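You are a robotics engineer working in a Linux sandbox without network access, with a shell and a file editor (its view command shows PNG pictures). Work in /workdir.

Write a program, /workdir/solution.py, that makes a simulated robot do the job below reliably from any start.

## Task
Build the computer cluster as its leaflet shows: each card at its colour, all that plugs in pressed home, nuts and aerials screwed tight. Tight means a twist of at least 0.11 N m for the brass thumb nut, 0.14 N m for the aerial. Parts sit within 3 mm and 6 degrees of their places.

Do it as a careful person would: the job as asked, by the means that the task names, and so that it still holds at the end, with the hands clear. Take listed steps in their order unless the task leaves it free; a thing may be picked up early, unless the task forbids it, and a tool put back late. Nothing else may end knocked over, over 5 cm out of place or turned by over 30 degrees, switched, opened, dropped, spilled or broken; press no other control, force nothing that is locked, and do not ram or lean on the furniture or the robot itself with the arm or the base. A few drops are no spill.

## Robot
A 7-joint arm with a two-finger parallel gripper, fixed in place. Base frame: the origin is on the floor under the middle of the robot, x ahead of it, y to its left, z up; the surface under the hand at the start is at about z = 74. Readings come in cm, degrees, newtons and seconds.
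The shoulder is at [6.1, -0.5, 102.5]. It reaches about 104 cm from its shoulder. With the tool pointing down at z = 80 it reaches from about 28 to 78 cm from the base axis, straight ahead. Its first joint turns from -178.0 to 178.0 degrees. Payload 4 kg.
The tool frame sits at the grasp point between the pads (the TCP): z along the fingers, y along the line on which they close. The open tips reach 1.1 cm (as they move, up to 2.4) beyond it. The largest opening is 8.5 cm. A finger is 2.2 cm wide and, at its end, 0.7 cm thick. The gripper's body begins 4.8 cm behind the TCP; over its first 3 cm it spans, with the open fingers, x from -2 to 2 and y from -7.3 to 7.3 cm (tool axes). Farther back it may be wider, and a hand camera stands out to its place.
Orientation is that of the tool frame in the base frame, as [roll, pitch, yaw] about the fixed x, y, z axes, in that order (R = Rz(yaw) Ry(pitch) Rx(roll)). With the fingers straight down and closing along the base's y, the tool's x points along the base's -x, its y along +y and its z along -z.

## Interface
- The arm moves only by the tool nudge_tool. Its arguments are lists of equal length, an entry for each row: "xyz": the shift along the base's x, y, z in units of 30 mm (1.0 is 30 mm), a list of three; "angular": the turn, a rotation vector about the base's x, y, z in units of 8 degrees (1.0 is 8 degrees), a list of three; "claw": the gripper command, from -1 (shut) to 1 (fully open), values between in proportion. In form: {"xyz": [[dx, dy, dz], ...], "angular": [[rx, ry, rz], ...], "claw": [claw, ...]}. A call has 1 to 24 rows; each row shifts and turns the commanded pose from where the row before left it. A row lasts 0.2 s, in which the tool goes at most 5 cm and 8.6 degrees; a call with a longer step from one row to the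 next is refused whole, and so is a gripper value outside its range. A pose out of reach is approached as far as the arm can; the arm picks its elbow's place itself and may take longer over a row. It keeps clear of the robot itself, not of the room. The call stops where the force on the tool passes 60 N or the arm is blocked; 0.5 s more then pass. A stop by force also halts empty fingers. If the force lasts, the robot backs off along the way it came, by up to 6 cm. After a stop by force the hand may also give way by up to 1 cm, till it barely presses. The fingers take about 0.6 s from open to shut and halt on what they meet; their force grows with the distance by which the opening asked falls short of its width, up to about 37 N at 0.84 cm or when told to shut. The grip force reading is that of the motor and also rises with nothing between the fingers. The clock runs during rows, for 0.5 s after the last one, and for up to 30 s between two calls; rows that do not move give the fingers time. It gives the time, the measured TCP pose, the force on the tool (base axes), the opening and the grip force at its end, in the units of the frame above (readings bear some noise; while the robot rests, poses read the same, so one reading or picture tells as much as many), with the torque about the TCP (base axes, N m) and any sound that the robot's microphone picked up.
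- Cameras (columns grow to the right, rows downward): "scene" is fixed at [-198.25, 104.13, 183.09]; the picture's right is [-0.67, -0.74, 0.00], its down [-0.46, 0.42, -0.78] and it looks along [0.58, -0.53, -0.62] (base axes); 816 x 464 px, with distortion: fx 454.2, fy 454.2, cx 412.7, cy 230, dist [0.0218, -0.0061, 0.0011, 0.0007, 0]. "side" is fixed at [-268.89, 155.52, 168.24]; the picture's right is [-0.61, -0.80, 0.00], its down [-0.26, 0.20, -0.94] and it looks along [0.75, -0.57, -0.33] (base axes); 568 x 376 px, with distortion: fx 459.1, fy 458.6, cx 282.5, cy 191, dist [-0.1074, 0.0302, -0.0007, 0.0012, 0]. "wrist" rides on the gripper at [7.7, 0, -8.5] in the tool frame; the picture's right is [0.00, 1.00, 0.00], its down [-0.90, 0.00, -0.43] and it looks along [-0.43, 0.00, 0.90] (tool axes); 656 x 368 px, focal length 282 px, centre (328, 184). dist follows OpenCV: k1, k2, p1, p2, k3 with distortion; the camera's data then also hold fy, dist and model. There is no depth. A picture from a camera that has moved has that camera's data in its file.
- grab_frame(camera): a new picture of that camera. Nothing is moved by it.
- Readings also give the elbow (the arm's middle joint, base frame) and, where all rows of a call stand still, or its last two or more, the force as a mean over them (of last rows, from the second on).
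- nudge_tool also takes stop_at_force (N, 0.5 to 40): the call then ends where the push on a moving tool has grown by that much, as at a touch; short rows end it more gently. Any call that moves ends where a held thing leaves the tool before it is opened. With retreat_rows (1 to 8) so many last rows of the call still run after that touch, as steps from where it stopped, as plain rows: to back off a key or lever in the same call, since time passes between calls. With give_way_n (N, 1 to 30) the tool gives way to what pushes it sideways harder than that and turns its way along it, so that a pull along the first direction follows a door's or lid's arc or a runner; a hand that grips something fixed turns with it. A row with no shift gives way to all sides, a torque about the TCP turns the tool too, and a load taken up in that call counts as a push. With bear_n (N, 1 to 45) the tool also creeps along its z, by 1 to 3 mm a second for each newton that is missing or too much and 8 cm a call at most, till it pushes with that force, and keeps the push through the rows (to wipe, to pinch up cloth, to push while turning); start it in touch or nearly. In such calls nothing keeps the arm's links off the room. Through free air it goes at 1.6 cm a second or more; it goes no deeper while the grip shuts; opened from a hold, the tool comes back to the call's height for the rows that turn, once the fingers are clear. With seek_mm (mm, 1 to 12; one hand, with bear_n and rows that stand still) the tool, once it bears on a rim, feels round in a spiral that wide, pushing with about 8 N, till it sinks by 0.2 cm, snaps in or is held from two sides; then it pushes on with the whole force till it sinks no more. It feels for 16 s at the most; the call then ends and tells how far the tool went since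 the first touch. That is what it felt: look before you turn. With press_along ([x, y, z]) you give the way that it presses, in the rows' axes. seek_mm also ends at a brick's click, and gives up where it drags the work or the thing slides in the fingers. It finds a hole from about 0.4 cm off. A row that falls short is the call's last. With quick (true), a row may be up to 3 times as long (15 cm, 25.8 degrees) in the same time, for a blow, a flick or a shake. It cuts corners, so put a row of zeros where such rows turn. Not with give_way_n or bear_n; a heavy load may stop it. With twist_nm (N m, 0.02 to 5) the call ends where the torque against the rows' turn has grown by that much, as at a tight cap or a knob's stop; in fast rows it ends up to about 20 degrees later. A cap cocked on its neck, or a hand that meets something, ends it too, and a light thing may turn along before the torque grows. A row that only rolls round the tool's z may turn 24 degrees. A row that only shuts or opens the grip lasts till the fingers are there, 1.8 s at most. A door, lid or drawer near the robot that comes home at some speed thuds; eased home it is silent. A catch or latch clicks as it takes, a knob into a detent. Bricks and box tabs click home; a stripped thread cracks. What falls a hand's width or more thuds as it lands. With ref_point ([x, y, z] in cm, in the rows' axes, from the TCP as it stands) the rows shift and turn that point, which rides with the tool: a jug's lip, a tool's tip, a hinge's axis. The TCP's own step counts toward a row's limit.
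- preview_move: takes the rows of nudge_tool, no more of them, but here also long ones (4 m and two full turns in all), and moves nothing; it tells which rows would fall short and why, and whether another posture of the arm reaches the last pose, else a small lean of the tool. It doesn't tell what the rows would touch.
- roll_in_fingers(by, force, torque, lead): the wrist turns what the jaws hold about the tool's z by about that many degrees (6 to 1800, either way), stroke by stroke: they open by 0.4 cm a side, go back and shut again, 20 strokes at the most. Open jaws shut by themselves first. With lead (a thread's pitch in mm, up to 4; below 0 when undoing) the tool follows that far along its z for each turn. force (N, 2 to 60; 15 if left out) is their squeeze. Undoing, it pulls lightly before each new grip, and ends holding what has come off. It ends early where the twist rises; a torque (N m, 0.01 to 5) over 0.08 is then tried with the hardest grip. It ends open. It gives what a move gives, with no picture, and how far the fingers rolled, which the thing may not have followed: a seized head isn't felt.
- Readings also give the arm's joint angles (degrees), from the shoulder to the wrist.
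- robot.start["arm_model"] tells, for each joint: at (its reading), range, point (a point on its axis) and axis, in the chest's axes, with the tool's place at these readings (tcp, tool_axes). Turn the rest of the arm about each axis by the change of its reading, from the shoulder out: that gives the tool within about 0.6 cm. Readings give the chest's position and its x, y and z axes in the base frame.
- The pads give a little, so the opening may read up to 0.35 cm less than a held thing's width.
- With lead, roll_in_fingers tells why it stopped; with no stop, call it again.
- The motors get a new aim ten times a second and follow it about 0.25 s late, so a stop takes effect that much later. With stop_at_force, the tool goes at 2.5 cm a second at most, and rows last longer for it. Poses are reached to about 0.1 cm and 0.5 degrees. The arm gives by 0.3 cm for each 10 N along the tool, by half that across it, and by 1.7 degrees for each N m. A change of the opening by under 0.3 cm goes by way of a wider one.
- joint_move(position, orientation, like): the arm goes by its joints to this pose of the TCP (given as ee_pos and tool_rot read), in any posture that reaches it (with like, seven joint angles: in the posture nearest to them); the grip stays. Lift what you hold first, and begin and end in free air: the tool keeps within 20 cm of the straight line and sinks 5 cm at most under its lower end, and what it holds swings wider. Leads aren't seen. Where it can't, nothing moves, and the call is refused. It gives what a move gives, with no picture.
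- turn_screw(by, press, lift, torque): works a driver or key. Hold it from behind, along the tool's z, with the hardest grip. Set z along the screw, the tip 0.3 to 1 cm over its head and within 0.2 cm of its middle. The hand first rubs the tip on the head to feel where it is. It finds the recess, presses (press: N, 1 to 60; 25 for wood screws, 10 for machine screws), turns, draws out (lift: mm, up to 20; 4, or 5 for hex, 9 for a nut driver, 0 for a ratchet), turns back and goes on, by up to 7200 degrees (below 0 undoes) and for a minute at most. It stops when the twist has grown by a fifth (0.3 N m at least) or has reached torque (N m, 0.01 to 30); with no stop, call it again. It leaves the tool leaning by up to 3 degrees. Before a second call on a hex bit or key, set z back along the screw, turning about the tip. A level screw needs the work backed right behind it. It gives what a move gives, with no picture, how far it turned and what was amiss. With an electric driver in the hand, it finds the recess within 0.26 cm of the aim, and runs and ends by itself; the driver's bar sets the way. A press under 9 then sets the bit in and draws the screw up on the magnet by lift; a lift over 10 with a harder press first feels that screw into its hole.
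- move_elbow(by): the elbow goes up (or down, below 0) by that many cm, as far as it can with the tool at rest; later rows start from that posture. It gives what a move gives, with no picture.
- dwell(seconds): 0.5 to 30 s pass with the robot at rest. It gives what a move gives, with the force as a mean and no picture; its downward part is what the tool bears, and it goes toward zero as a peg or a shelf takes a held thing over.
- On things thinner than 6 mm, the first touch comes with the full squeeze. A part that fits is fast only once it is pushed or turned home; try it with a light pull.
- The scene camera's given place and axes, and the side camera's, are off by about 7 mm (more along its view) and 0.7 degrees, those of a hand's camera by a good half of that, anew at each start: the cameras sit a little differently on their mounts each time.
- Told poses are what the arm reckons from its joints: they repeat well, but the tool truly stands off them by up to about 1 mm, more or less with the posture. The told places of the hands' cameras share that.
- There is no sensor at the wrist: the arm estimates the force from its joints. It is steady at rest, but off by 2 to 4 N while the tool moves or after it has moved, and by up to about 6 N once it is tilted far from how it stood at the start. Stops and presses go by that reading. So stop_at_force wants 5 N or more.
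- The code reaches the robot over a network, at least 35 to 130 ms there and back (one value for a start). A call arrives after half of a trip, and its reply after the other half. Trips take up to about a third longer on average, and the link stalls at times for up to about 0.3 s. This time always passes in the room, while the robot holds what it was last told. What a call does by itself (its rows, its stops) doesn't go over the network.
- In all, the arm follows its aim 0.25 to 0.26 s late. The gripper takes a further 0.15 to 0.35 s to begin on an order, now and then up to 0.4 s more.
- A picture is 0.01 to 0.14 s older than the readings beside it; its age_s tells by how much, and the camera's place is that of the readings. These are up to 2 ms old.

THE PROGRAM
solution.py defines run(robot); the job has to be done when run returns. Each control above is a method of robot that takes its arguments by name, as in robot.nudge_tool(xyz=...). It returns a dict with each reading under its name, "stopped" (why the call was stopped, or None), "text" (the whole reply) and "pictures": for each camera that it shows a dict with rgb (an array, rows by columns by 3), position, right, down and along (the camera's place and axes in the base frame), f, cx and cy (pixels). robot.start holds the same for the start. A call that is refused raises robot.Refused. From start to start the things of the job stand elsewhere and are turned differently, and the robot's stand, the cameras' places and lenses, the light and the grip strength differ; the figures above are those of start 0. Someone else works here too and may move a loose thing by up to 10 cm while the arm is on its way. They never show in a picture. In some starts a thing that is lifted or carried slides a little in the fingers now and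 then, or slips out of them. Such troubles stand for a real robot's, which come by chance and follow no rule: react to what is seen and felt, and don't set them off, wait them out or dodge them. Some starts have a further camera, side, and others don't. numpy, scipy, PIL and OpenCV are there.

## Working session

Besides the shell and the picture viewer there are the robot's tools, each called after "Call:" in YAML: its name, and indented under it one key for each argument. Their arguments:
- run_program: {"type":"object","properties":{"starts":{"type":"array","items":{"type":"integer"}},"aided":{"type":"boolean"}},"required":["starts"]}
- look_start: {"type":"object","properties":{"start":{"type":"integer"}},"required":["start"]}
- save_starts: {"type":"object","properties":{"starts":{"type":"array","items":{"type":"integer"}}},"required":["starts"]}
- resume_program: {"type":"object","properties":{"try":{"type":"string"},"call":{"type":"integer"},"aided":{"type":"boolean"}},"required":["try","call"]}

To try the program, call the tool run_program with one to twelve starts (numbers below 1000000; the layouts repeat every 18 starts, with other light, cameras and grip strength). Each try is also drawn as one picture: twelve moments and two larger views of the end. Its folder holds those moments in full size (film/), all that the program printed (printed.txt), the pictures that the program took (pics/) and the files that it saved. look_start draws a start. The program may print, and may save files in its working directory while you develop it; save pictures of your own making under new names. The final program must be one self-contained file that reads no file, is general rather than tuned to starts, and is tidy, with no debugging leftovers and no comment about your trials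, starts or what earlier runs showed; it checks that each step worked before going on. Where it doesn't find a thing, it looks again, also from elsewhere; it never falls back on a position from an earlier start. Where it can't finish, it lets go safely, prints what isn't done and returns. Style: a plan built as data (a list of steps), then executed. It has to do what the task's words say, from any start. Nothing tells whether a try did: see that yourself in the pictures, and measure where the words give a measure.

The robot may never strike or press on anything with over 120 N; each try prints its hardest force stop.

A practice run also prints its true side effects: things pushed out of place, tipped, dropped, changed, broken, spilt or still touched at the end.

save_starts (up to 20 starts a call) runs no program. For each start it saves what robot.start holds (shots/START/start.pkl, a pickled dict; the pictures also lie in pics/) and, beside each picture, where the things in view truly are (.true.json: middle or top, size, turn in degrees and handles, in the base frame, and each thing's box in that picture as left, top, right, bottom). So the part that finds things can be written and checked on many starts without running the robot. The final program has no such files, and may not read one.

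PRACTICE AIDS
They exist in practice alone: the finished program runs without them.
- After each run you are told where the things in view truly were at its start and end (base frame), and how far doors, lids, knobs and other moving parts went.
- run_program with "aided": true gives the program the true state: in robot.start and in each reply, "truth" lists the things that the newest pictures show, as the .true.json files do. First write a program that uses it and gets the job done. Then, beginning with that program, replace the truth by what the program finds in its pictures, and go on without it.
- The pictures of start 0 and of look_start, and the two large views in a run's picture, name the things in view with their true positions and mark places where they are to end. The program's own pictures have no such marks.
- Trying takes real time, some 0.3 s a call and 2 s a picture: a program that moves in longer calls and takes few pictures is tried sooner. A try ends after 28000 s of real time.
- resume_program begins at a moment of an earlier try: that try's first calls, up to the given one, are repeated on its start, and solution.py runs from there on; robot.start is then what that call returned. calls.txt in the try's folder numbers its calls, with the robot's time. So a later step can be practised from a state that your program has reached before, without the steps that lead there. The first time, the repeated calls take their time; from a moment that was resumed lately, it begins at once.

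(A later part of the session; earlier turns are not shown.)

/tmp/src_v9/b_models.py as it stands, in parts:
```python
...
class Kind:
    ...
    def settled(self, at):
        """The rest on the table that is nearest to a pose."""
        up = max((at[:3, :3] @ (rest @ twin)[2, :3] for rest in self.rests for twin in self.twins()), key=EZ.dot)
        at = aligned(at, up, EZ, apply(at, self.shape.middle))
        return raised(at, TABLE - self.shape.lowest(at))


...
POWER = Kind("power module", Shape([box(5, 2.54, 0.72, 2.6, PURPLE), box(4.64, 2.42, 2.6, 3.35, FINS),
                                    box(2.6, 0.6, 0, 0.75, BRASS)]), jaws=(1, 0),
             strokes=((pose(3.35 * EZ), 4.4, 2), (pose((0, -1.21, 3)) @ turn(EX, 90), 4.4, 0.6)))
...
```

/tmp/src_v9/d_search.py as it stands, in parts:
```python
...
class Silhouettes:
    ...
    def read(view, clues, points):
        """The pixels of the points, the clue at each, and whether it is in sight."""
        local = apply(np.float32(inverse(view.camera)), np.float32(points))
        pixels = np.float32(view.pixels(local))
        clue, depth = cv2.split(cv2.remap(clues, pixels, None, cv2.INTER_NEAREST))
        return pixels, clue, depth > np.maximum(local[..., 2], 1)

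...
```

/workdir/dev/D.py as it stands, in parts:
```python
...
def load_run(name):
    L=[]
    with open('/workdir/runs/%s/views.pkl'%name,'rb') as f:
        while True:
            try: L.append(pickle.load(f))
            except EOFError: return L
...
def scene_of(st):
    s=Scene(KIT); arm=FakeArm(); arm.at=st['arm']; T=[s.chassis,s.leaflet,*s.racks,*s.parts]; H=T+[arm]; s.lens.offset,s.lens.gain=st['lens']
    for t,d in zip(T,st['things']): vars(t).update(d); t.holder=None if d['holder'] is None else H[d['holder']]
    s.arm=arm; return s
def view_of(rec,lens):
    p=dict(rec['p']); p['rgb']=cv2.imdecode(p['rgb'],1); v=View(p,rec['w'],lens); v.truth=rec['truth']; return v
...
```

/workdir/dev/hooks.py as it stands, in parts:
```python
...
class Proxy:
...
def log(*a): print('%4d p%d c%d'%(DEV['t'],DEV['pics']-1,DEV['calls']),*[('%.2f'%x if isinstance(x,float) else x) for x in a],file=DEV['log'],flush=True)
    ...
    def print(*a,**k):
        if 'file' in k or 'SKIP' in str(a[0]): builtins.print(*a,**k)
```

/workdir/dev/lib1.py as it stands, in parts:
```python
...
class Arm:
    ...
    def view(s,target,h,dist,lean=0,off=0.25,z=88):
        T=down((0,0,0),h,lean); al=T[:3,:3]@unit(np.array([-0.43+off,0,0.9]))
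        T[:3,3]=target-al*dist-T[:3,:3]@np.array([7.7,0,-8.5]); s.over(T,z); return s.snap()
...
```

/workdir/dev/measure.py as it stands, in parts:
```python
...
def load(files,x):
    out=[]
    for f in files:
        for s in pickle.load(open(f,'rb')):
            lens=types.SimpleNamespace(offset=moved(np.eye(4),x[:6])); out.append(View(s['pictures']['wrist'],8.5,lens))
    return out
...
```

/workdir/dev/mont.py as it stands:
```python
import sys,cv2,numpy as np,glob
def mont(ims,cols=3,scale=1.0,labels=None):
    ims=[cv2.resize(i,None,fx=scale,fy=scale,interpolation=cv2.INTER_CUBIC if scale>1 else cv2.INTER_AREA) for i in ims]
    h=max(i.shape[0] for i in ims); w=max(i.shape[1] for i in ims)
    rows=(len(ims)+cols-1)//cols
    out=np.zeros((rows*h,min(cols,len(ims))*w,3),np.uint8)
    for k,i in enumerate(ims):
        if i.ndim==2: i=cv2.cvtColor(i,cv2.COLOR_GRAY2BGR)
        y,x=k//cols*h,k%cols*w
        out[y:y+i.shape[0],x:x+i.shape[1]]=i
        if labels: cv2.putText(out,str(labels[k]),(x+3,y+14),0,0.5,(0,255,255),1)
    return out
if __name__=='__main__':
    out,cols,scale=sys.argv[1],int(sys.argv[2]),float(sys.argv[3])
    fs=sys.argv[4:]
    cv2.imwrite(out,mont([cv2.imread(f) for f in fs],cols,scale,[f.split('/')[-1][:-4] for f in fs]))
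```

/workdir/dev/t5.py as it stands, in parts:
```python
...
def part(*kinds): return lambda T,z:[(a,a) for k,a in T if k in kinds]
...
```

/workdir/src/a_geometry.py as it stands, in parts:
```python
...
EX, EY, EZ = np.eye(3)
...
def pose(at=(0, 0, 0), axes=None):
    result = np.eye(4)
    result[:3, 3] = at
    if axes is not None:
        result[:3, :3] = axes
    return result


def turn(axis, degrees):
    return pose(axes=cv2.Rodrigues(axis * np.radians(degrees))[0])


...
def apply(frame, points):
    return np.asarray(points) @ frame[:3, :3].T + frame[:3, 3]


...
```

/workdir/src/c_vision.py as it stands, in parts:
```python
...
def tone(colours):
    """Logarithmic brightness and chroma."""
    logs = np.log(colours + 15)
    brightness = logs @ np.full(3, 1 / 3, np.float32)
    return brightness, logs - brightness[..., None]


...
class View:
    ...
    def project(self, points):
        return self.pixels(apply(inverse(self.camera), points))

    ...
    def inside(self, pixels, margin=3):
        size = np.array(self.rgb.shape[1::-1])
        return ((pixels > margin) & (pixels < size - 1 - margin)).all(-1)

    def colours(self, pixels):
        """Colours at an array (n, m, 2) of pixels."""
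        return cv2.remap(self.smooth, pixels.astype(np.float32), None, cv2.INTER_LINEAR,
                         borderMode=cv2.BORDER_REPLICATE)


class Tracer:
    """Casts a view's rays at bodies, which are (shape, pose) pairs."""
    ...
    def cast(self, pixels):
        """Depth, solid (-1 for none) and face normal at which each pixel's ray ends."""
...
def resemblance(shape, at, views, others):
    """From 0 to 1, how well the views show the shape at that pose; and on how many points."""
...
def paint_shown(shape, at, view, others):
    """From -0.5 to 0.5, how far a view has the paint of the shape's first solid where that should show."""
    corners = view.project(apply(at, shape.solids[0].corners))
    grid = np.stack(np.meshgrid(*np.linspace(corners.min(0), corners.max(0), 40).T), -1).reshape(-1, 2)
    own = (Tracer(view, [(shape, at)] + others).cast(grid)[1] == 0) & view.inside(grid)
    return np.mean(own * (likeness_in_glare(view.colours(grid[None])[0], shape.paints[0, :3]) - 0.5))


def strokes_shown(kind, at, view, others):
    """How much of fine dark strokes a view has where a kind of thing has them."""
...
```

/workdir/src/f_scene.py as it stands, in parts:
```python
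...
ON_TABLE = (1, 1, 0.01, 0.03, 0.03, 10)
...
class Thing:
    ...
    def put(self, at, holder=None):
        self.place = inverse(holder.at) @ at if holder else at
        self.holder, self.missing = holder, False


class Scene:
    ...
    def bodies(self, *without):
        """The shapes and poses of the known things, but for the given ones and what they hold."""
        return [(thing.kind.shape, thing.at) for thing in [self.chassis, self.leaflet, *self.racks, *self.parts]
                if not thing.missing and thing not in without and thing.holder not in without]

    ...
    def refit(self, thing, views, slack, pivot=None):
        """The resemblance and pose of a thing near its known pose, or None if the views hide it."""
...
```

View /workdir/v/a.png

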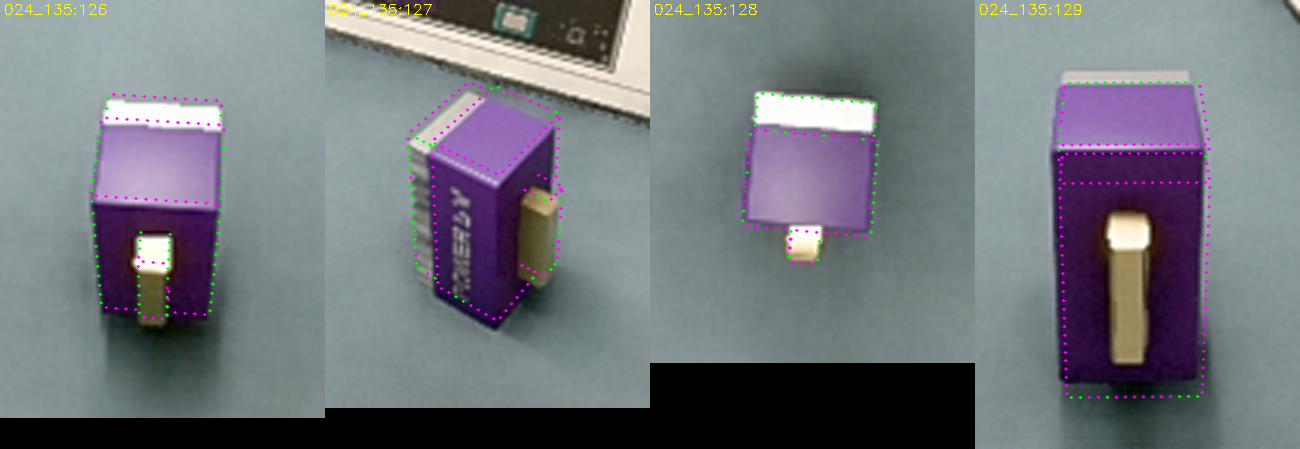

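```bash
cd /workdir/dev; sed -n '/^def paint_shown/,/^class Imprint/p' ../src/c_vision.py; cat > x8.py <<'E'
from D import *
R=load_run('024_start135'); s=scene_of(R[128]['state']); views=[view_of(R[p],s.lens) for p in (126,127,128)]; part=s.parts[0]; shape,others=part.kind.shape,s.bodies(part)
wrong=scene_of(R[129]['state']).parts[0].at
part.put(POWER.settled(part.at)); right=s.refit(part,views,ON_TABLE)[1]
F=pose(2*shape.solids[0].corners.mean(0))@turn(EX,180)
for n,at in (('right',right),('right flipped',right@F),('wrong',wrong),('wrong flipped',wrong@F)):
    print(n,resemblance(shape,at,views,others),[round(4*paint_shown(shape,at,v,others),2) for v in views],[round(strokes_shown(POWER,at,v,others)/6000,2) for v in views])
E
python x8.py | sed 's/np.float[0-9]*//g'
```

```text
def paint_shown(shape, at, view, others):
    """From -0.5 to 0.5, how far a view has the paint of the shape's first solid where that should show."""
    corners = view.project(apply(at, shape.solids[0].corners))
    grid = np.stack(np.meshgrid(*np.linspace(corners.min(0), corners.max(0), 40).T), -1).reshape(-1, 2)
    own = (Tracer(view, [(shape, at)] + others).cast(grid)[1] == 0) & view.inside(grid)
    return np.mean(own * (likeness_in_glare(view.colours(grid[None])[0], shape.paints[0, :3]) - 0.5))


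def strokes_shown(kind, at, view, others):
    """How much of fine dark strokes a view has where a kind of thing has them."""
    total = 0
    for twin, (frame, width, height) in itertools.product(kind.twins(), kind.strokes):
        x, y = np.mgrid[-width / 2:width / 2:0.08, -height / 2:height / 2:0.08]
        patch = inverse(view.camera) @ at @ twin @ frame
        local = apply(patch, np.dstack([x, y, 0 * x]))
        pixels = view.pixels(local)
        depth = Tracer(view, others).cast(pixels.reshape(-1, 2))[0].reshape(x.shape)
        shown = cv2.erode(np.uint8(view.inside(pixels) & (depth > local[..., 2])), np.ones((9, 9)))
        strokes = cv2.morphologyEx(view.colours(pixels).mean(2), cv2.MORPH_BLACKHAT, np.ones((5, 1)))
        total += max(-unit(patch[:3, 3]) @ patch[:3, 2] - 0.2, 0) * (np.clip(strokes - 2, 0, 6) * shown).sum()
    return total


class Imprint:
right ((0.5033621281290612), 330) [(0.31), (0.62), (1.13)] [(0.0), (0.04), (0.0)]
right flipped ((0.4867440826429571), 334) [(0.56), (0.66), (1.13)] [(0.0), (0.01), (0.0)]
wrong ((0.5444027115249579), 333) [(0.54), (0.67), (1.12)] [(0.0), (0.01), (0.0)]
wrong flipped ((0.43988542087201293), 330) [(0.32), (0.65), (1.12)] [(0.0), (0.04), (0.0)]
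```

```bash
cd /workdir/dev; grep -l "paint_shown\|strokes_shown\|tell_top" *.py | xargs ls -t | head -5; ls -t *.py | head -30 | tr '\n' ' '; ls -t ../data | head; cat $(grep -l "paint_shown\|strokes_shown\|tell_top" [uvw]*.py | xargs ls -t | head -1)
```

```text
x8.py
w6.py
e19.py
w5.py
w4.py
x8.py ends.py x7.py e22.py raw.py e21.py lint.py x6.py x5.py w7.py u31.py w3.py e20.py x4.py x3.py x2.py x1.py w11.py w10.py w9.py mksurv.py w8.py w6.py e19.py w5.py w4.py e18.py w2.py w1.py u13.py surv
flip.pkl
imp.pkl
insp.pkl
drops017.pkl
clear.pkl
nogrip017.pkl
cases.pkl
tints.pkl
held014.pkl
from D import *
C=pickle.load(open('../data/flip.pkl','rb'))
for r,p,k,st,recs in C:
    if k: continue
    s=scene_of(st); part=s.parts[k]; V=[view_of(x,s.lens) for x in recs]; R=[]; HOOK[0]=lambda *a:R.append(a); s.tell_top_from_foot(part,V)
    print('%d'%R[0][2] if R[0][2]>30 else '[%s:%d %d]'%(r,p,R[0][2]),end=' ')
import re
for d in sorted(glob.glob('/workdir/runs/018_*')):
    r=os.path.basename(d); M=[m for l in open(d+'/log.txt') if (m:=re.search(r' p(\d+) c\d+ ink drive ([\d.]+) ([\d.]+)',l))]
    L=M and load_run(r)
    for m in M:
        p=int(m[1]); s=scene_of(L[p+1]['state']); P=[q for q in s.parts if q.kind is DRIVE and not q.holder and not q.missing]
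        if P: R=[]; s.tell_top_from_foot(P[0],[view_of(x,s.lens) for x in L[p-2:p+1]]); print('D %.1f (%.1f)'%(R[0][2],abs(float(m[2])-float(m[3]))/60),end=' ')
```

```bash
cd /workdir/dev; cat > x9.py <<'E'
from D import *
import re
if not os.path.exists('../data/flip2.pkl'):
    C=[c for c in pickle.load(open('../data/flip.pkl','rb')) if not c[2]]
    for d in sorted(glob.glob('/workdir/runs/02[1-9]_*')):
        r=os.path.basename(d)
        if not os.path.exists(d+'/log.txt'): continue
        txt=open(d+'/log.txt').read(); M=list(re.finditer(r' p(\d+) c\d+ inspect power module .*tilt(\d+)',txt)); M=[m for m in M if int(m[2])>20] or M[:1]
        L=M and load_run(r)
        for m in M:
            p=int(m[1]); n=3 if L[p]['state']['things'][7]['imprint'] else 2; C.append((r,p,0,L[p+1]['state'],L[p-n+1:p+1]))
    pickle.dump(C,open('../data/flip2.pkl','wb'))
C=pickle.load(open('../data/flip2.pkl','rb'))
def tint_shown(shape,at,view,others):
    corners = view.project(apply(at, shape.solids[0].corners))
    grid = np.stack(np.meshgrid(*np.linspace(corners.min(0), corners.max(0), 40).T), -1).reshape(-1, 2)
    own = (Tracer(view, [(shape, at)] + others).cast(grid)[1] == 0) & view.inside(grid)
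    hue=tone(shape.paints[0,:3])[1]
    return np.mean(own*np.clip(3*tone(view.colours(grid[None])[0])[1]@hue/(hue@hue)-0.9,-.5,.5))
for r,p,k,st,recs in C:
    s=scene_of(st); part=s.parts[0]
    if part.missing or part.holder: continue
    V=[view_of(x,s.lens) for x in recs]; shape,others=part.kind.shape,s.bodies(part); F=pose(2*shape.solids[0].corners.mean(0))@turn(EX,180)
    f=lambda at:np.array([resemblance(shape,at,V,others)[0],sum(4*paint_shown(shape,at,v,others) for v in V),sum(4*tint_shown(shape,at,v,others) for v in V),sum(strokes_shown(POWER,at,v,others)/6000 for v in V)])
    d=f(part.at)-f(part.at@F); old,new=d@[1,1,0,1],d@[1,0,1,1]
    if min(old,new)<.45: print(r,p,np.round(part.at[2,:3],1),np.round(d,2),'old %.2f new %.2f'%(old,new))
print(len(C))
E
python x9.py
```

```text
108 24 [-1.  0. -0.] [ 0.06 -0.05  0.72  0.03] old 0.04 new 0.81
122 47 [-0.  1. -0.] [ 0.07  0.13 -0.59 -0.38] old -0.19 new -0.90
122 61 [-1. -0.  0.] [ 0.06 -0.67 -0.85  0.01] old -0.60 new -0.79
122 123 [-1. -0.  0.] [ 0.09 -0.69 -0.81 -0.01] old -0.61 new -0.72
122 137 [-1. -0.  0.] [ 0.05 -0.7  -0.84 -0.  ] old -0.65 new -0.79
021_start218 19 [0. 1. 0.] [-0.04  0.06  0.31  0.12] old 0.13 new 0.39
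024_start135 128 [-1. -0.  0.] [ 0.1   0.24 -0.88 -0.03] old 0.31 new -0.81
024_start135 142 [-1. -0.  0.] [ 0.09  0.25 -0.88 -0.03] old 0.31 new -0.82
024_start135 156 [-1. -0.  0.] [ 0.08  0.18 -0.87 -0.03] old 0.23 new -0.82
024_start135 170 [-1. -0.  0.] [ 0.1   0.31 -0.86 -0.02] old 0.38 new -0.78
024_start135 184 [-1. -0.  0.] [ 0.13  0.29 -0.81 -0.02] old 0.40 new -0.70
107
```

```bash
cd /workdir && ls && wc -l src/*.py && grep -n "def paint_shown" -A16 src/*.py && grep -n "def put_in" -A60 src/i_builder.py
```

```text
build.py
data
dev
pics
runs
shots
solution.py
src
start0
v
   200 src/a_geometry.py
   170 src/b_models.py
   344 src/c_vision.py
   267 src/d_search.py
   168 src/e_arm.py
   251 src/f_scene.py
   197 src/g_grips.py
   226 src/h_scout.py
   438 src/i_builder.py
  2261 total
src/c_vision.py:280:def paint_shown(shape, at, view, others):
src/c_vision.py-281-    """From -0.5 to 0.5, how far a view has the paint of the shape's first solid where that should show."""
src/c_vision.py-282-    corners = view.project(apply(at, shape.solids[0].corners))
src/c_vision.py-283-    grid = np.stack(np.meshgrid(*np.linspace(corners.min(0), corners.max(0), 40).T), -1).reshape(-1, 2)
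src/c_vision.py-284-    own = (Tracer(view, [(shape, at)] + others).cast(grid)[1] == 0) & view.inside(grid)
src/c_vision.py-285-    return np.mean(own * (likeness_in_glare(view.colours(grid[None])[0], shape.paints[0, :3]) - 0.5))
src/c_vision.py-286-
src/c_vision.py-287-
src/c_vision.py-288-def strokes_shown(kind, at, view, others):
src/c_vision.py-289-    """How much of fine dark strokes a view has where a kind of thing has them."""
src/c_vision.py-290-    total = 0
src/c_vision.py-291-    for twin, (frame, width, height) in itertools.product(kind.twins(), kind.strokes):
src/c_vision.py-292-        x, y = np.mgrid[-width / 2:width / 2:0.08, -height / 2:height / 2:0.08]
src/c_vision.py-293-        patch = inverse(view.camera) @ at @ twin @ frame
src/c_vision.py-294-        local = apply(patch, np.dstack([x, y, 0 * x]))
src/c_vision.py-295-        pixels = view.pixels(local)
src/c_vision.py-296-        depth = Tracer(view, others).cast(pixels.reshape(-1, 2))[0].reshape(x.shape)
250:    def put_in(self, part, site, plug_force=0, search=3):
251-        """Brings the held part over a site, feels it in and lets go."""
252-        arm, scene = self.arm, self.scene
253-        stance = self.stance_for(part, site)
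254-        if not stance:
255-            raise Setback("it cannot be put there as it is held" if self.holds else "it has slipped out")
256-        twin = inverse(site.at) @ stance.at
257-        self.scout.travel(raised(stance.tool, site.entry + 2.5))
258-        for rise in (1.8, 0.7):
259-            view = self.scout.look()
260-            if not self.holds_as_gripped:
261-                raise Setback("it has slipped")
262-            scene.follow_in_fingers(part, view)
263-            if site.holder and (not scene.follow(site.holder, [view]) or apart(site.at @ twin, stance.at)[0] > 1):
264-                self.scout.locate(site.holder)
265-                raise Setback(f"the {site.holder.kind.name} was not where it had been seen")
266-            arm.creep(raised(site.at @ twin @ inverse(part.place), site.entry + rise))
267-        debug("before", part, site.at)
268-        self.feel_in(part, site, plug_force, search)
269-        self.let_go(stance.opening)
270-        part.put(site.at @ twin, site.holder)
271-
272-    def feel_in(self, part, site, plug_force, search):
273-        """Lowers the held part till it bears, feels round for the opening if need be, and presses a plug in."""
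274-        arm = self.arm
275-
276-        def entered():
277-            offset = (part.at - site.at)[:3, 3]
278-            debug("seek", part, offset, arm.reply)
279-            return -0.7 < offset[2] < 0.55 * site.entry and norm(offset[:2]) < 0.45
280-
281-        arm.touch(raised(arm.at, (site.at - part.at)[2, 3] - 0.4))
282-        if not site.holder:
283-            return
284-        if search and not entered():
285-            arm.nudge(bear_n=plug_force or TOUCH, seek_mm=search, press_along=[0, 0, -1])
286-        if entered() and plug_force and not arm.latched:
287-            arm.nudge(np.zeros((8, 6)), bear_n=plug_force, press_along=[0, 0, -1])
288-        if not entered() and not (plug_force and arm.latched):
289-            arm.glide(raised(arm.at, 1.5), stride=1)
290-            raise Setback("it did not go in")
291-
292-    def confirm(self, part):
293-        """Checks by sight that a part is in its place on the chassis."""
294-        scene, view = self.scene, self.scout.look(self.arm.at)
295-        if not scene.follow(scene.chassis, [view]):
296-            self.scout.locate(scene.chassis)
297-        if not scene.shows(part, [view]) and not scene.shows(part, self.scout.look_round(part, 20, 2)):
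298-            part.put(part.at)
299-            raise Setback("it is not in its place")
300-
301-    def press_down(self, part, step):
302-        """Presses on a part with the shut fingers, and checks by its snap or its height that it is home."""
303-        arm = self.arm
304-        tool = self.upright_over(step.top, range(0, 360, 45), 0, part)
305-        if tool is None:
306-            raise Setback("there is no room to press on it")
307-        self.scout.travel(raised(tool, 3))
308-        arm.set_opening(0)
309-        arm.glide(raised(tool, 2.5))
310-        arm.touch(raised(tool, -0.8))
```

```bash
cd /workdir && cat src/i_builder.py
```

```text
# ---------------------------------------------------------------- the plan

PITCH = 0.08    # of the threads


@dataclass
class Step:
    """One part to put in: its seat on the chassis, how deep it enters, and how it is made fast."""
    kind: Kind
    seat: tuple
    entry: float
    plug_force: float = 0.0     # N, for a part that plugs in
    twist: float = 0.0          # N m, for a part that is screwed on
    turns: int = 0              # of its thread
    search: int = 3             # mm, how far to feel round for the opening

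    @property
    def top(self):
        """The middle of the seated part's top."""
        return self.seat + EZ * self.kind.shape.high[2]


def make_plan(slots):
    """The leaflet's steps in their order, given the slot for each colour of card."""
    return [
        Step(POWER, (-5.2, -6.9, 1.15), entry=0.75, plug_force=30),
        Step(RADIO, (5.2, -6.9, 1.15), entry=0.75, plug_force=30),
        Step(FILTER, (-13.4, 0, BOARD_TOP), entry=1.55),
        Step(FAN, (-10.2, 0, BOARD_TOP), entry=1.55),
        *(Step(DRIVE, (x, 0, BOARD_TOP), entry=2.15, plug_force=20) for x in (13.4, 10.4)),
        *(Step(CARDS[colour], (x, 0, 1.2), entry=4.25, plug_force=30, search=0) for colour, x in slots.items()),
        Step(BAR, (0, -1.4, 9.6), entry=1.4),
        *(Step(NUT, (*post, 10.4), entry=0.6, twist=0.17, turns=6) for post in POSTS),
        *(Step(STICK, (x, 1.4, 8.8), entry=0.75, plug_force=22) for x in SLOTS),
        *(Step(AERIAL, (*jack, 3.0), entry=0.8, twist=0.2, turns=3) for jack in JACKS),
    ]


# ---------------------------------------------------------------- carrying it out

ATTEMPTS = 12
HOVER = 0.5     # how far over the table a part may be let go, if the fingers reach beyond it


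class Builder:
    """Carries out the steps of a plan."""

    def __init__(self, robot, plan):
        self.arm = Arm(robot)
        self.scene = Scene(step.kind for step in plan)
        self.scout = Scout(self.arm, self.scene)
        self.grip = None    # the latest one

    @property
    def holds(self):
        return self.arm.opening > 0.3

    @property
    def holds_as_gripped(self):
        return not self.grip.rough and abs(self.arm.opening - self.grip.width) < 0.4

    def planner(self, part, **options):
        return GripPlanner(self.arm, self.scene, part, **options)

    def seat(self, step, stray):
        """Where the part is let go: in its seat or on the start of its thread, with the aim astray by about so much."""
        place = pose(step.seat + np.r_[chance.uniform(-stray, stray, 2), step.turns * PITCH])
        return Site(place, self.scene.chassis, step.entry, easy_lean=20, roll=80 if step.twist else 0)

    def upright_over(self, point, bearings, opening, *without):
        """A free, upright pose with the finger tips at a point of the chassis, or None."""
        arm, others = self.arm, self.scene.bodies(*without)
        tools = [self.scene.chassis.at @ hand_pose(point + EZ * finger_tip(opening), bearing) for bearing in bearings]
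        free = [tool for tool in tools if arm.reaches(raised(tool, 2))
                and clearance(hand_shape(opening), tool, others) > 0.3]
        return min(free, key=lambda tool: abs(arm.attitude(tool)[0] - arm.attitude(arm.at)[0]), default=None)

    def bring_within_reach(self, plan):
        """Slides the chassis a little by its rails, if an upright hand does not reach all its seats."""
        arm, chassis = self.arm, self.scene.chassis
        tools = [hand_pose(step.top + EZ * (0 if step.twist else 4.5), 0) for step in plan]
        others = self.scene.bodies(chassis)
        room = clearance(CHASSIS.shape, chassis.at, others, 3)
        shifts, turns = np.arange(-3, 3.1, 0.5), np.radians(np.arange(-12, 13, 2))
        moves = [(x, y, 0, 0, 0, yaw) for x in shifts for y in shifts for yaw in turns if np.hypot(x, y) < 3.1]
        places = (moved(chassis.at, move) for move in sorted(moves, key=lambda move: norm([*move[:2], 20 * move[5]])))
        goal = next((at for at in places if all(arm.spans(at @ tool) for tool in tools)
                     and clearance(CHASSIS.shape, at, others, 3) >= room), chassis.at)
        debug("reach", step_between(chassis.at, goal))
        tool = self.upright_over(np.array([SLOTS[1], 0, RAIL_TOP - 0.5]), (0, 180), WIDEST)
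        if tool is None or np.allclose(goal, chassis.at):
            return
        self.scout.travel(raised(tool, 2))
        arm.creep(raised(tool, 2), tool)
        arm.set_opening(0)
        try:
            arm.glide(goal @ inverse(chassis.at) @ arm.at, stride=0.3, stop_at_force=30)
        finally:
            self.let_go(WIDEST)
            chassis.put(goal)
        self.scout.locate(chassis)

    def pick(self, part, stance):
        """Grips a part as the stance says, after a last look at it."""
        arm, scene = self.arm, self.scene
        view = self.scout.look(withdrawn(stance.tool, 5))
        for other in scene.held_by(part.holder) if part.holder in scene.racks else ():
            if other is not part and norm(other.middle - part.middle) < 5:
                scene.follow(other, [view])
        if not scene.follow(part, [view]) or apart(part.at @ stance.grip.tool, stance.tool)[0] > 1:
            self.scout.locate(part)
            if norm(part.middle - apply(stance.at, part.kind.shape.middle)) > 0.25:
                raise Setback("it was not where it had been seen")
            part.put(stance.at, part.holder)
            self.scout.travel(withdrawn(stance.tool, 5))
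        tool = part.at @ stance.grip.tool
        arm.set_opening(stance.opening)
        arm.creep(withdrawn(tool, 4), tool)
        self.take_hold(part, stance.grip)
        self.scout.leave_brink(part)

    def take_hold(self, part, grip):
        """Shuts the fingers on a part, checks its width, and lifts it clear."""
        arm, scene = self.arm, self.scene
        place, opening = inverse(arm.at) @ part.at, arm.aperture
        arm.set_opening(0)
        debug("gripped", part, grip.width, arm.opening)
        if not self.holds or not (-2 if grip.rough else -0.4) < arm.opening - grip.width < 0.3:
            part.blanks += () if self.holds else (part.middle,)
            self.let_go(opening)
            self.scout.locate(part)
            raise Setback("the fingers did not close on it as they should")
        part.stops += (part.middle,)
        between = centred(place, grip.tool)
        upright = pose(part.at[:3, 3] - apply(arm.at, between[:3, 3])) @ arm.at if part.holder else arm.at
        part.place, part.holder, self.grip = between, arm, Grip(inverse(between), arm.opening, rough=grip.rough)
        part.imprint = Imprint(self.scout.look(), part.kind.shape, between, scene.bodies(part))
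        debug("imprinted", part)
        arm.glide(upright, raised(upright, 3), stride=0.8)

    def let_go(self, opening):
        self.arm.set_opening(opening)
        for part in self.scene.held_by(self.arm):
            part.put(part.at)
            part.quality = 0
        self.arm.glide(withdrawn(self.arm.at, 4), stride=1.5)

    def clear_spots(self, part, count, brink=0):
        """Places on the table at which a part can be left and taken up again, the handiest and least used first."""
        planner = self.planner(part)
        spots = best_first(
            (merit + 0.8 * planner.ways_in(spot) - 0.4 * sum(norm(spot - stop[:2]) < 5 for stop in part.stops), spot)
            for merit, spot in self.scene.roomy_spots(part, self.arm.shoulder, brink))
        return [np.r_[spot, TABLE] for _, spot in spots[:count]]

    def table_sites(self, part, spot):
        """The sites on a spot at which a part is upright, and those at which it lies."""
        others = self.scene.bodies(part)
        upright, *lying = [[Site(at) for at in (pose(spot) @ turn(EZ, yaw) @ rest for yaw in range(0, 360, 45))
                            if clearance(part.kind.shape, at, others) > 0.5] for rest in part.kind.rests]
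        return upright, sorted(sum(lying, []), key=lambda site: round(apply(site.at, part.kind.shape.middle)[2], 1))

    def stopovers(self, part):
        """The sites at which a part can be left on its way, in groups: upright ones, and ones where it lies."""
        upright, lying = zip(*(self.table_sites(part, spot) for spot in self.clear_spots(part, 6)))
        pockets = [Site(inverse(holder.at) @ at, holder, holder.kind.shape.high[2] + TABLE - at[2, 3])
                   for holder, at in self.scene.free_pockets(part.kind)]
        return upright if part.kind.stands else (pockets,), lying

    def route(self, part, goal):
        """The stance in which to grip a part, and the site to take it to: the goal, or one on the way there."""
        planner, start = self.planner(part), Site(part.at, misses=part.misses)
        direct = planner.best(start, goal)
        if direct and (lean_of(direct[2].tool) < 20 or not part.kind.stands):
            return direct, goal
        anyhow = planner.best(start)
        if not anyhow:
            return planner.best(start, grips=rough_grips(part.kind.shape, part.at)), None
        upright, lying = self.stopovers(part)

        def moves(source, sites):
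            return [(chosen[0], chosen, site) for site in sites if (chosen := planner.best(source, site))]

        def choices():
            yield from (moves(start, sites) for sites in (*upright[:3], [goal]))
            turns = []
            for sites in lying:
                turns.append(moves(start, (Site(raised(site.at, HOVER)) for site in sites
                                           if np.greater(apart(site.at, start.at), (3, 20)).any())))
                yield [(cost + onward[0], chosen, site) for cost, chosen, site in turns[-1]
                       for onward in moves(Site(raised(site.at, -HOVER)), [goal, *upright[0][::1 + part.kind.stands]])]
            yield from ([move for move in group if move[2].at[2, :3] @ start.at[2, :3] < 0.9] for group in turns)
            yield [(0, anyhow, None)]

        return min(next(filter(None, choices())), key=lambda move: move[0])[1:]

    def fetch(self, part, goal):
        """Picks a part up, and gives the site to take it to, or None if it has to be put down first."""
        if part.missing or not (part.holder or part.quality):
            self.scout.locate(part)
        chosen, site = self.route(part, goal)
        debug("plan", part, chosen, "goal" if site is goal else site and site.at[2, :3], site and site.at[:2, 3])
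        if not chosen:
            part.quality, part.misses = 0, ()
            raise Setback("no grip was found for it")
        part.put(chosen[1].at, part.holder)
        part.misses += (chosen[1].tool,)
        self.pick(part, chosen[1])
        part.misses = part.misses[:-1]
        return site

    def set_straight(self, part):
        """Lets the held part settle on the table between loose fingers, and grips it as it was gripped first."""
        arm, grip = self.arm, self.grip
        if part.kind in CARDS.values():
            self.scene.search_fingers(part, self.scout.look())
        spots = self.clear_spots(part, 12, brink=part.kind.shape.high[2] + 4)
        site = self.first_usable(part, (self.table_sites(part, spot)[0] for spot in spots))
        if not site:
            return
        stance = self.stance_for(part, site)
        self.touch_down(stance.tool)
        arm.set_opening(grip.width + 0.45)
        part.put(stance.at)
        if not self.scene.follow_along(part, self.scout.look()):
            self.let_go(grip.width + 2)
            raise Setback("it did not settle upright")
        arm.creep(part.at @ grip.tool)
        self.take_hold(part, grip)

    def touch_down(self, tool):
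        self.scout.travel(raised(tool, 3))
        self.arm.glide(raised(tool, 3), stride=2, stop_at_force=15)
        self.arm.touch(raised(tool, -1.5))

    def stance_for(self, part, site):
        """The stance in which the held part is at the site, if there is one."""
        grip = Grip(inverse(part.place), self.grip.width)
        return self.holds_as_gripped and self.planner(part, margin=0).stance(grip, site)

    def first_usable(self, part, groups):
        """The best site for the held part in the first group of sites that has one, or None."""
        for sites in groups:
            options = [(-stance.cost, site) for site in sites if (stance := self.stance_for(part, site))]
            if options:
                return best_first(options)[0][1]
        return None

    def put_in(self, part, site, plug_force=0, search=3):
        """Brings the held part over a site, feels it in and lets go."""
        arm, scene = self.arm, self.scene
        stance = self.stance_for(part, site)
        if not stance:
            raise Setback("it cannot be put there as it is held" if self.holds else "it has slipped out")
        twin = inverse(site.at) @ stance.at
        self.scout.travel(raised(stance.tool, site.entry + 2.5))
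        for rise in (1.8, 0.7):
            view = self.scout.look()
            if not self.holds_as_gripped:
                raise Setback("it has slipped")
            scene.follow_in_fingers(part, view)
            if site.holder and (not scene.follow(site.holder, [view]) or apart(site.at @ twin, stance.at)[0] > 1):
                self.scout.locate(site.holder)
                raise Setback(f"the {site.holder.kind.name} was not where it had been seen")
            arm.creep(raised(site.at @ twin @ inverse(part.place), site.entry + rise))
        debug("before", part, site.at)
        self.feel_in(part, site, plug_force, search)
        self.let_go(stance.opening)
        part.put(site.at @ twin, site.holder)

    def feel_in(self, part, site, plug_force, search):
        """Lowers the held part till it bears, feels round for the opening if need be, and presses a plug in."""
        arm = self.arm

        def entered():
            offset = (part.at - site.at)[:3, 3]
            debug("seek", part, offset, arm.reply)
            return -0.7 < offset[2] < 0.55 * site.entry and norm(offset[:2]) < 0.45

        arm.touch(raised(arm.at, (site.at - part.at)[2, 3] - 0.4))
        if not site.holder:
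            return
        if search and not entered():
            arm.nudge(bear_n=plug_force or TOUCH, seek_mm=search, press_along=[0, 0, -1])
        if entered() and plug_force and not arm.latched:
            arm.nudge(np.zeros((8, 6)), bear_n=plug_force, press_along=[0, 0, -1])
        if not entered() and not (plug_force and arm.latched):
            arm.glide(raised(arm.at, 1.5), stride=1)
            raise Setback("it did not go in")

    def confirm(self, part):
        """Checks by sight that a part is in its place on the chassis."""
        scene, view = self.scene, self.scout.look(self.arm.at)
        if not scene.follow(scene.chassis, [view]):
            self.scout.locate(scene.chassis)
        if not scene.shows(part, [view]) and not scene.shows(part, self.scout.look_round(part, 20, 2)):
            part.put(part.at)
            raise Setback("it is not in its place")

    def press_down(self, part, step):
        """Presses on a part with the shut fingers, and checks by its snap or its height that it is home."""
        arm = self.arm
        tool = self.upright_over(step.top, range(0, 360, 45), 0, part)
        if tool is None:
            raise Setback("there is no room to press on it")
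        self.scout.travel(raised(tool, 3))
        arm.set_opening(0)
        arm.glide(raised(tool, 2.5))
        arm.touch(raised(tool, -0.8))
        if step.plug_force:
            arm.nudge(np.zeros((10, 6)), bear_n=step.plug_force)
        excess = arm.at[2, 3] - tool[2, 3]
        debug("pressed", part, excess, arm.reply.get("heard"), arm.reply["contact_force"])
        arm.glide(raised(arm.at, 3), stride=1.5)
        if not (arm.latched if step.plug_force else abs(excess) < 0.3):
            part.put(raised(part.at, excess))
            raise Setback("it is not home")

    def tighten(self, part, step):
        """Screws on a part that stands on its thread, till the twist is reached."""
        arm = self.arm
        chosen = self.planner(part).best(Site(part.at, entry=-1, easy_lean=0.1, roll=80))
        if not chosen or lean_of(chosen[1].tool) > 2:
            raise Setback("the upright hand does not get to it")
        stance = chosen[1]
        self.scout.travel(withdrawn(stance.tool, 4))
        arm.set_opening(stance.opening)
        arm.creep(withdrawn(stance.tool, 1.5), stance.tool)
        turns, tight = 0, False
        while not tight and turns < step.turns + 4:
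            arm.creep(raised(stance.tool, -PITCH * min(turns, step.turns)))
            reply = arm.call("roll_in_fingers", by=480, torque=step.twist, lead=10 * PITCH)
            debug("roll", part, step_between(stance.tool, arm.at)[:3], reply)
            if arm.opening < stance.grip.width:
                break
            turns += max(reply["fingers rolled"], 60) / 360
            tight = "torque asked" in str(reply["stopped"])
        self.let_go(stance.opening)
        if not tight:
            raise Setback("it did not come tight")
        part.place = pose(step.seat)

    def attempt(self, part, step, failures):
        search = min(step.search + failures, 7) if step.search or failures > 5 else 0
        arm, seat = self.arm, self.seat(step, 0.15 if failures > 1 and not search else 0)
        if part.holder is arm and not part.kind.stands and abs(part.place[1, 0]) > 0.9:
            self.set_straight(part)
        if part.holder is arm and (part.kind.stands or not self.stance_for(part, seat)):
            self.put_aside()
        for moves in range(6):
            if part.holder is self.scene.chassis:
                break
            site = seat if part.holder is arm else self.fetch(part, seat)
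            if site:
                self.put_in(part, site, step.plug_force * (site is seat), search)
            else:
                self.put_aside(tumble=self.grip.rough and moves % 2)
        else:
            raise Setback("it could not be turned upright")
        self.confirm(part)
        if step.twist:
            self.tighten(part, step)
        elif not self.arm.latched:
            self.press_down(part, step)

    def put_aside(self, tumble=False):
        """Puts down what the fingers hold: upright, else lying, else just as it hangs or tilted to fall over."""
        arm = self.arm
        for part in self.scene.held_by(arm):
            for groups in self.stopovers(part):
                with contextlib.suppress(Setback):
                    if part.holder is arm and (site := self.first_usable(part, groups[:3])):
                        self.put_in(part, site, search=0)
                self.check_hold()
            if part.holder is arm:
                self.touch_down(self.pose_to_leave(part, 40 * tumble))
                arm.glide(raised(arm.at, 0.7 * tumble))
                self.let_go(arm.opening + 2)

    def pose_to_leave(self, part, tilt):
        """A free pose of the tilted tool in which the held part meets the table, if may be to lie well for a grip."""
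        arm, scout, planner = self.arm, self.scout, self.planner(part)
        tools = [scout.above(arm.eased(hand_pose(spot, bearing_of(spot - arm.shoulder) + roll) @ turn(EX, tilt)), TABLE)
                 for spot in self.clear_spots(part, 4) for roll in chance.permutation(range(-135, 136, 45))]
        tools.sort(key=lambda tool: (not arm.reaches(tool), -scout.room(tool, 2)))
        return next((tool for tool in tools if arm.reaches(tool) and scout.is_free(tool, 1)
                     and planner.best(Site(part.kind.settled(tool @ part.place)))), tools[0])

    def check_hold(self):
        """Notes a part that has left the fingers as missing below the hand."""
        for part in self.scene.held_by(self.arm):
            self.arm.nudge()
            if not self.holds:
                part.put(raised(part.at, TABLE + 3 - part.middle[2]))
                part.missing = True

    def carry_out(self, step):
        """Does a step, trying again and in other ways where it does not work."""
        scene = self.scene
        part = min((part for part in scene.parts if part.kind is step.kind and part.holder is not scene.chassis),
                   key=lambda part: part.missing)
        self.arm.latched = False
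        for failures in range(ATTEMPTS):
            try:
                if failures in (4, 8):
                    self.put_aside()
                    self.scout.take_stock_again()
                return self.attempt(part, step, failures)
            except Setback as setback:
                print(f"{part.kind.name}: {setback}")
                debug("SETBACK", part, setback)
                self.check_hold()
        raise Setback(f"the {part.kind.name} could not be put in")

    def stand_clear(self):
        with contextlib.suppress(Setback):
            self.put_aside()
        with contextlib.suppress(Setback):
            self.scout.travel(self.scout.above(self.arm.at, TABLE + 25))


def run(robot):
    plan = make_plan(dict(zip(CARDS, SLOTS)))
    builder = Builder(robot, plan)
    try:
        plan = make_plan(builder.scout.take_stock())
        debug("step", 0, builder)
        with contextlib.suppress(Setback):
            builder.bring_within_reach(plan)
        while plan:
            debug("step", 19 - len(plan), builder)
            builder.carry_out(plan[0])
            plan.pop(0)
        print("The cluster is built.")
    except Setback as setback:
        print(f"Stopped, as {setback}. Not done:", ", ".join(step.kind.name for step in plan))
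    builder.stand_clear()
```

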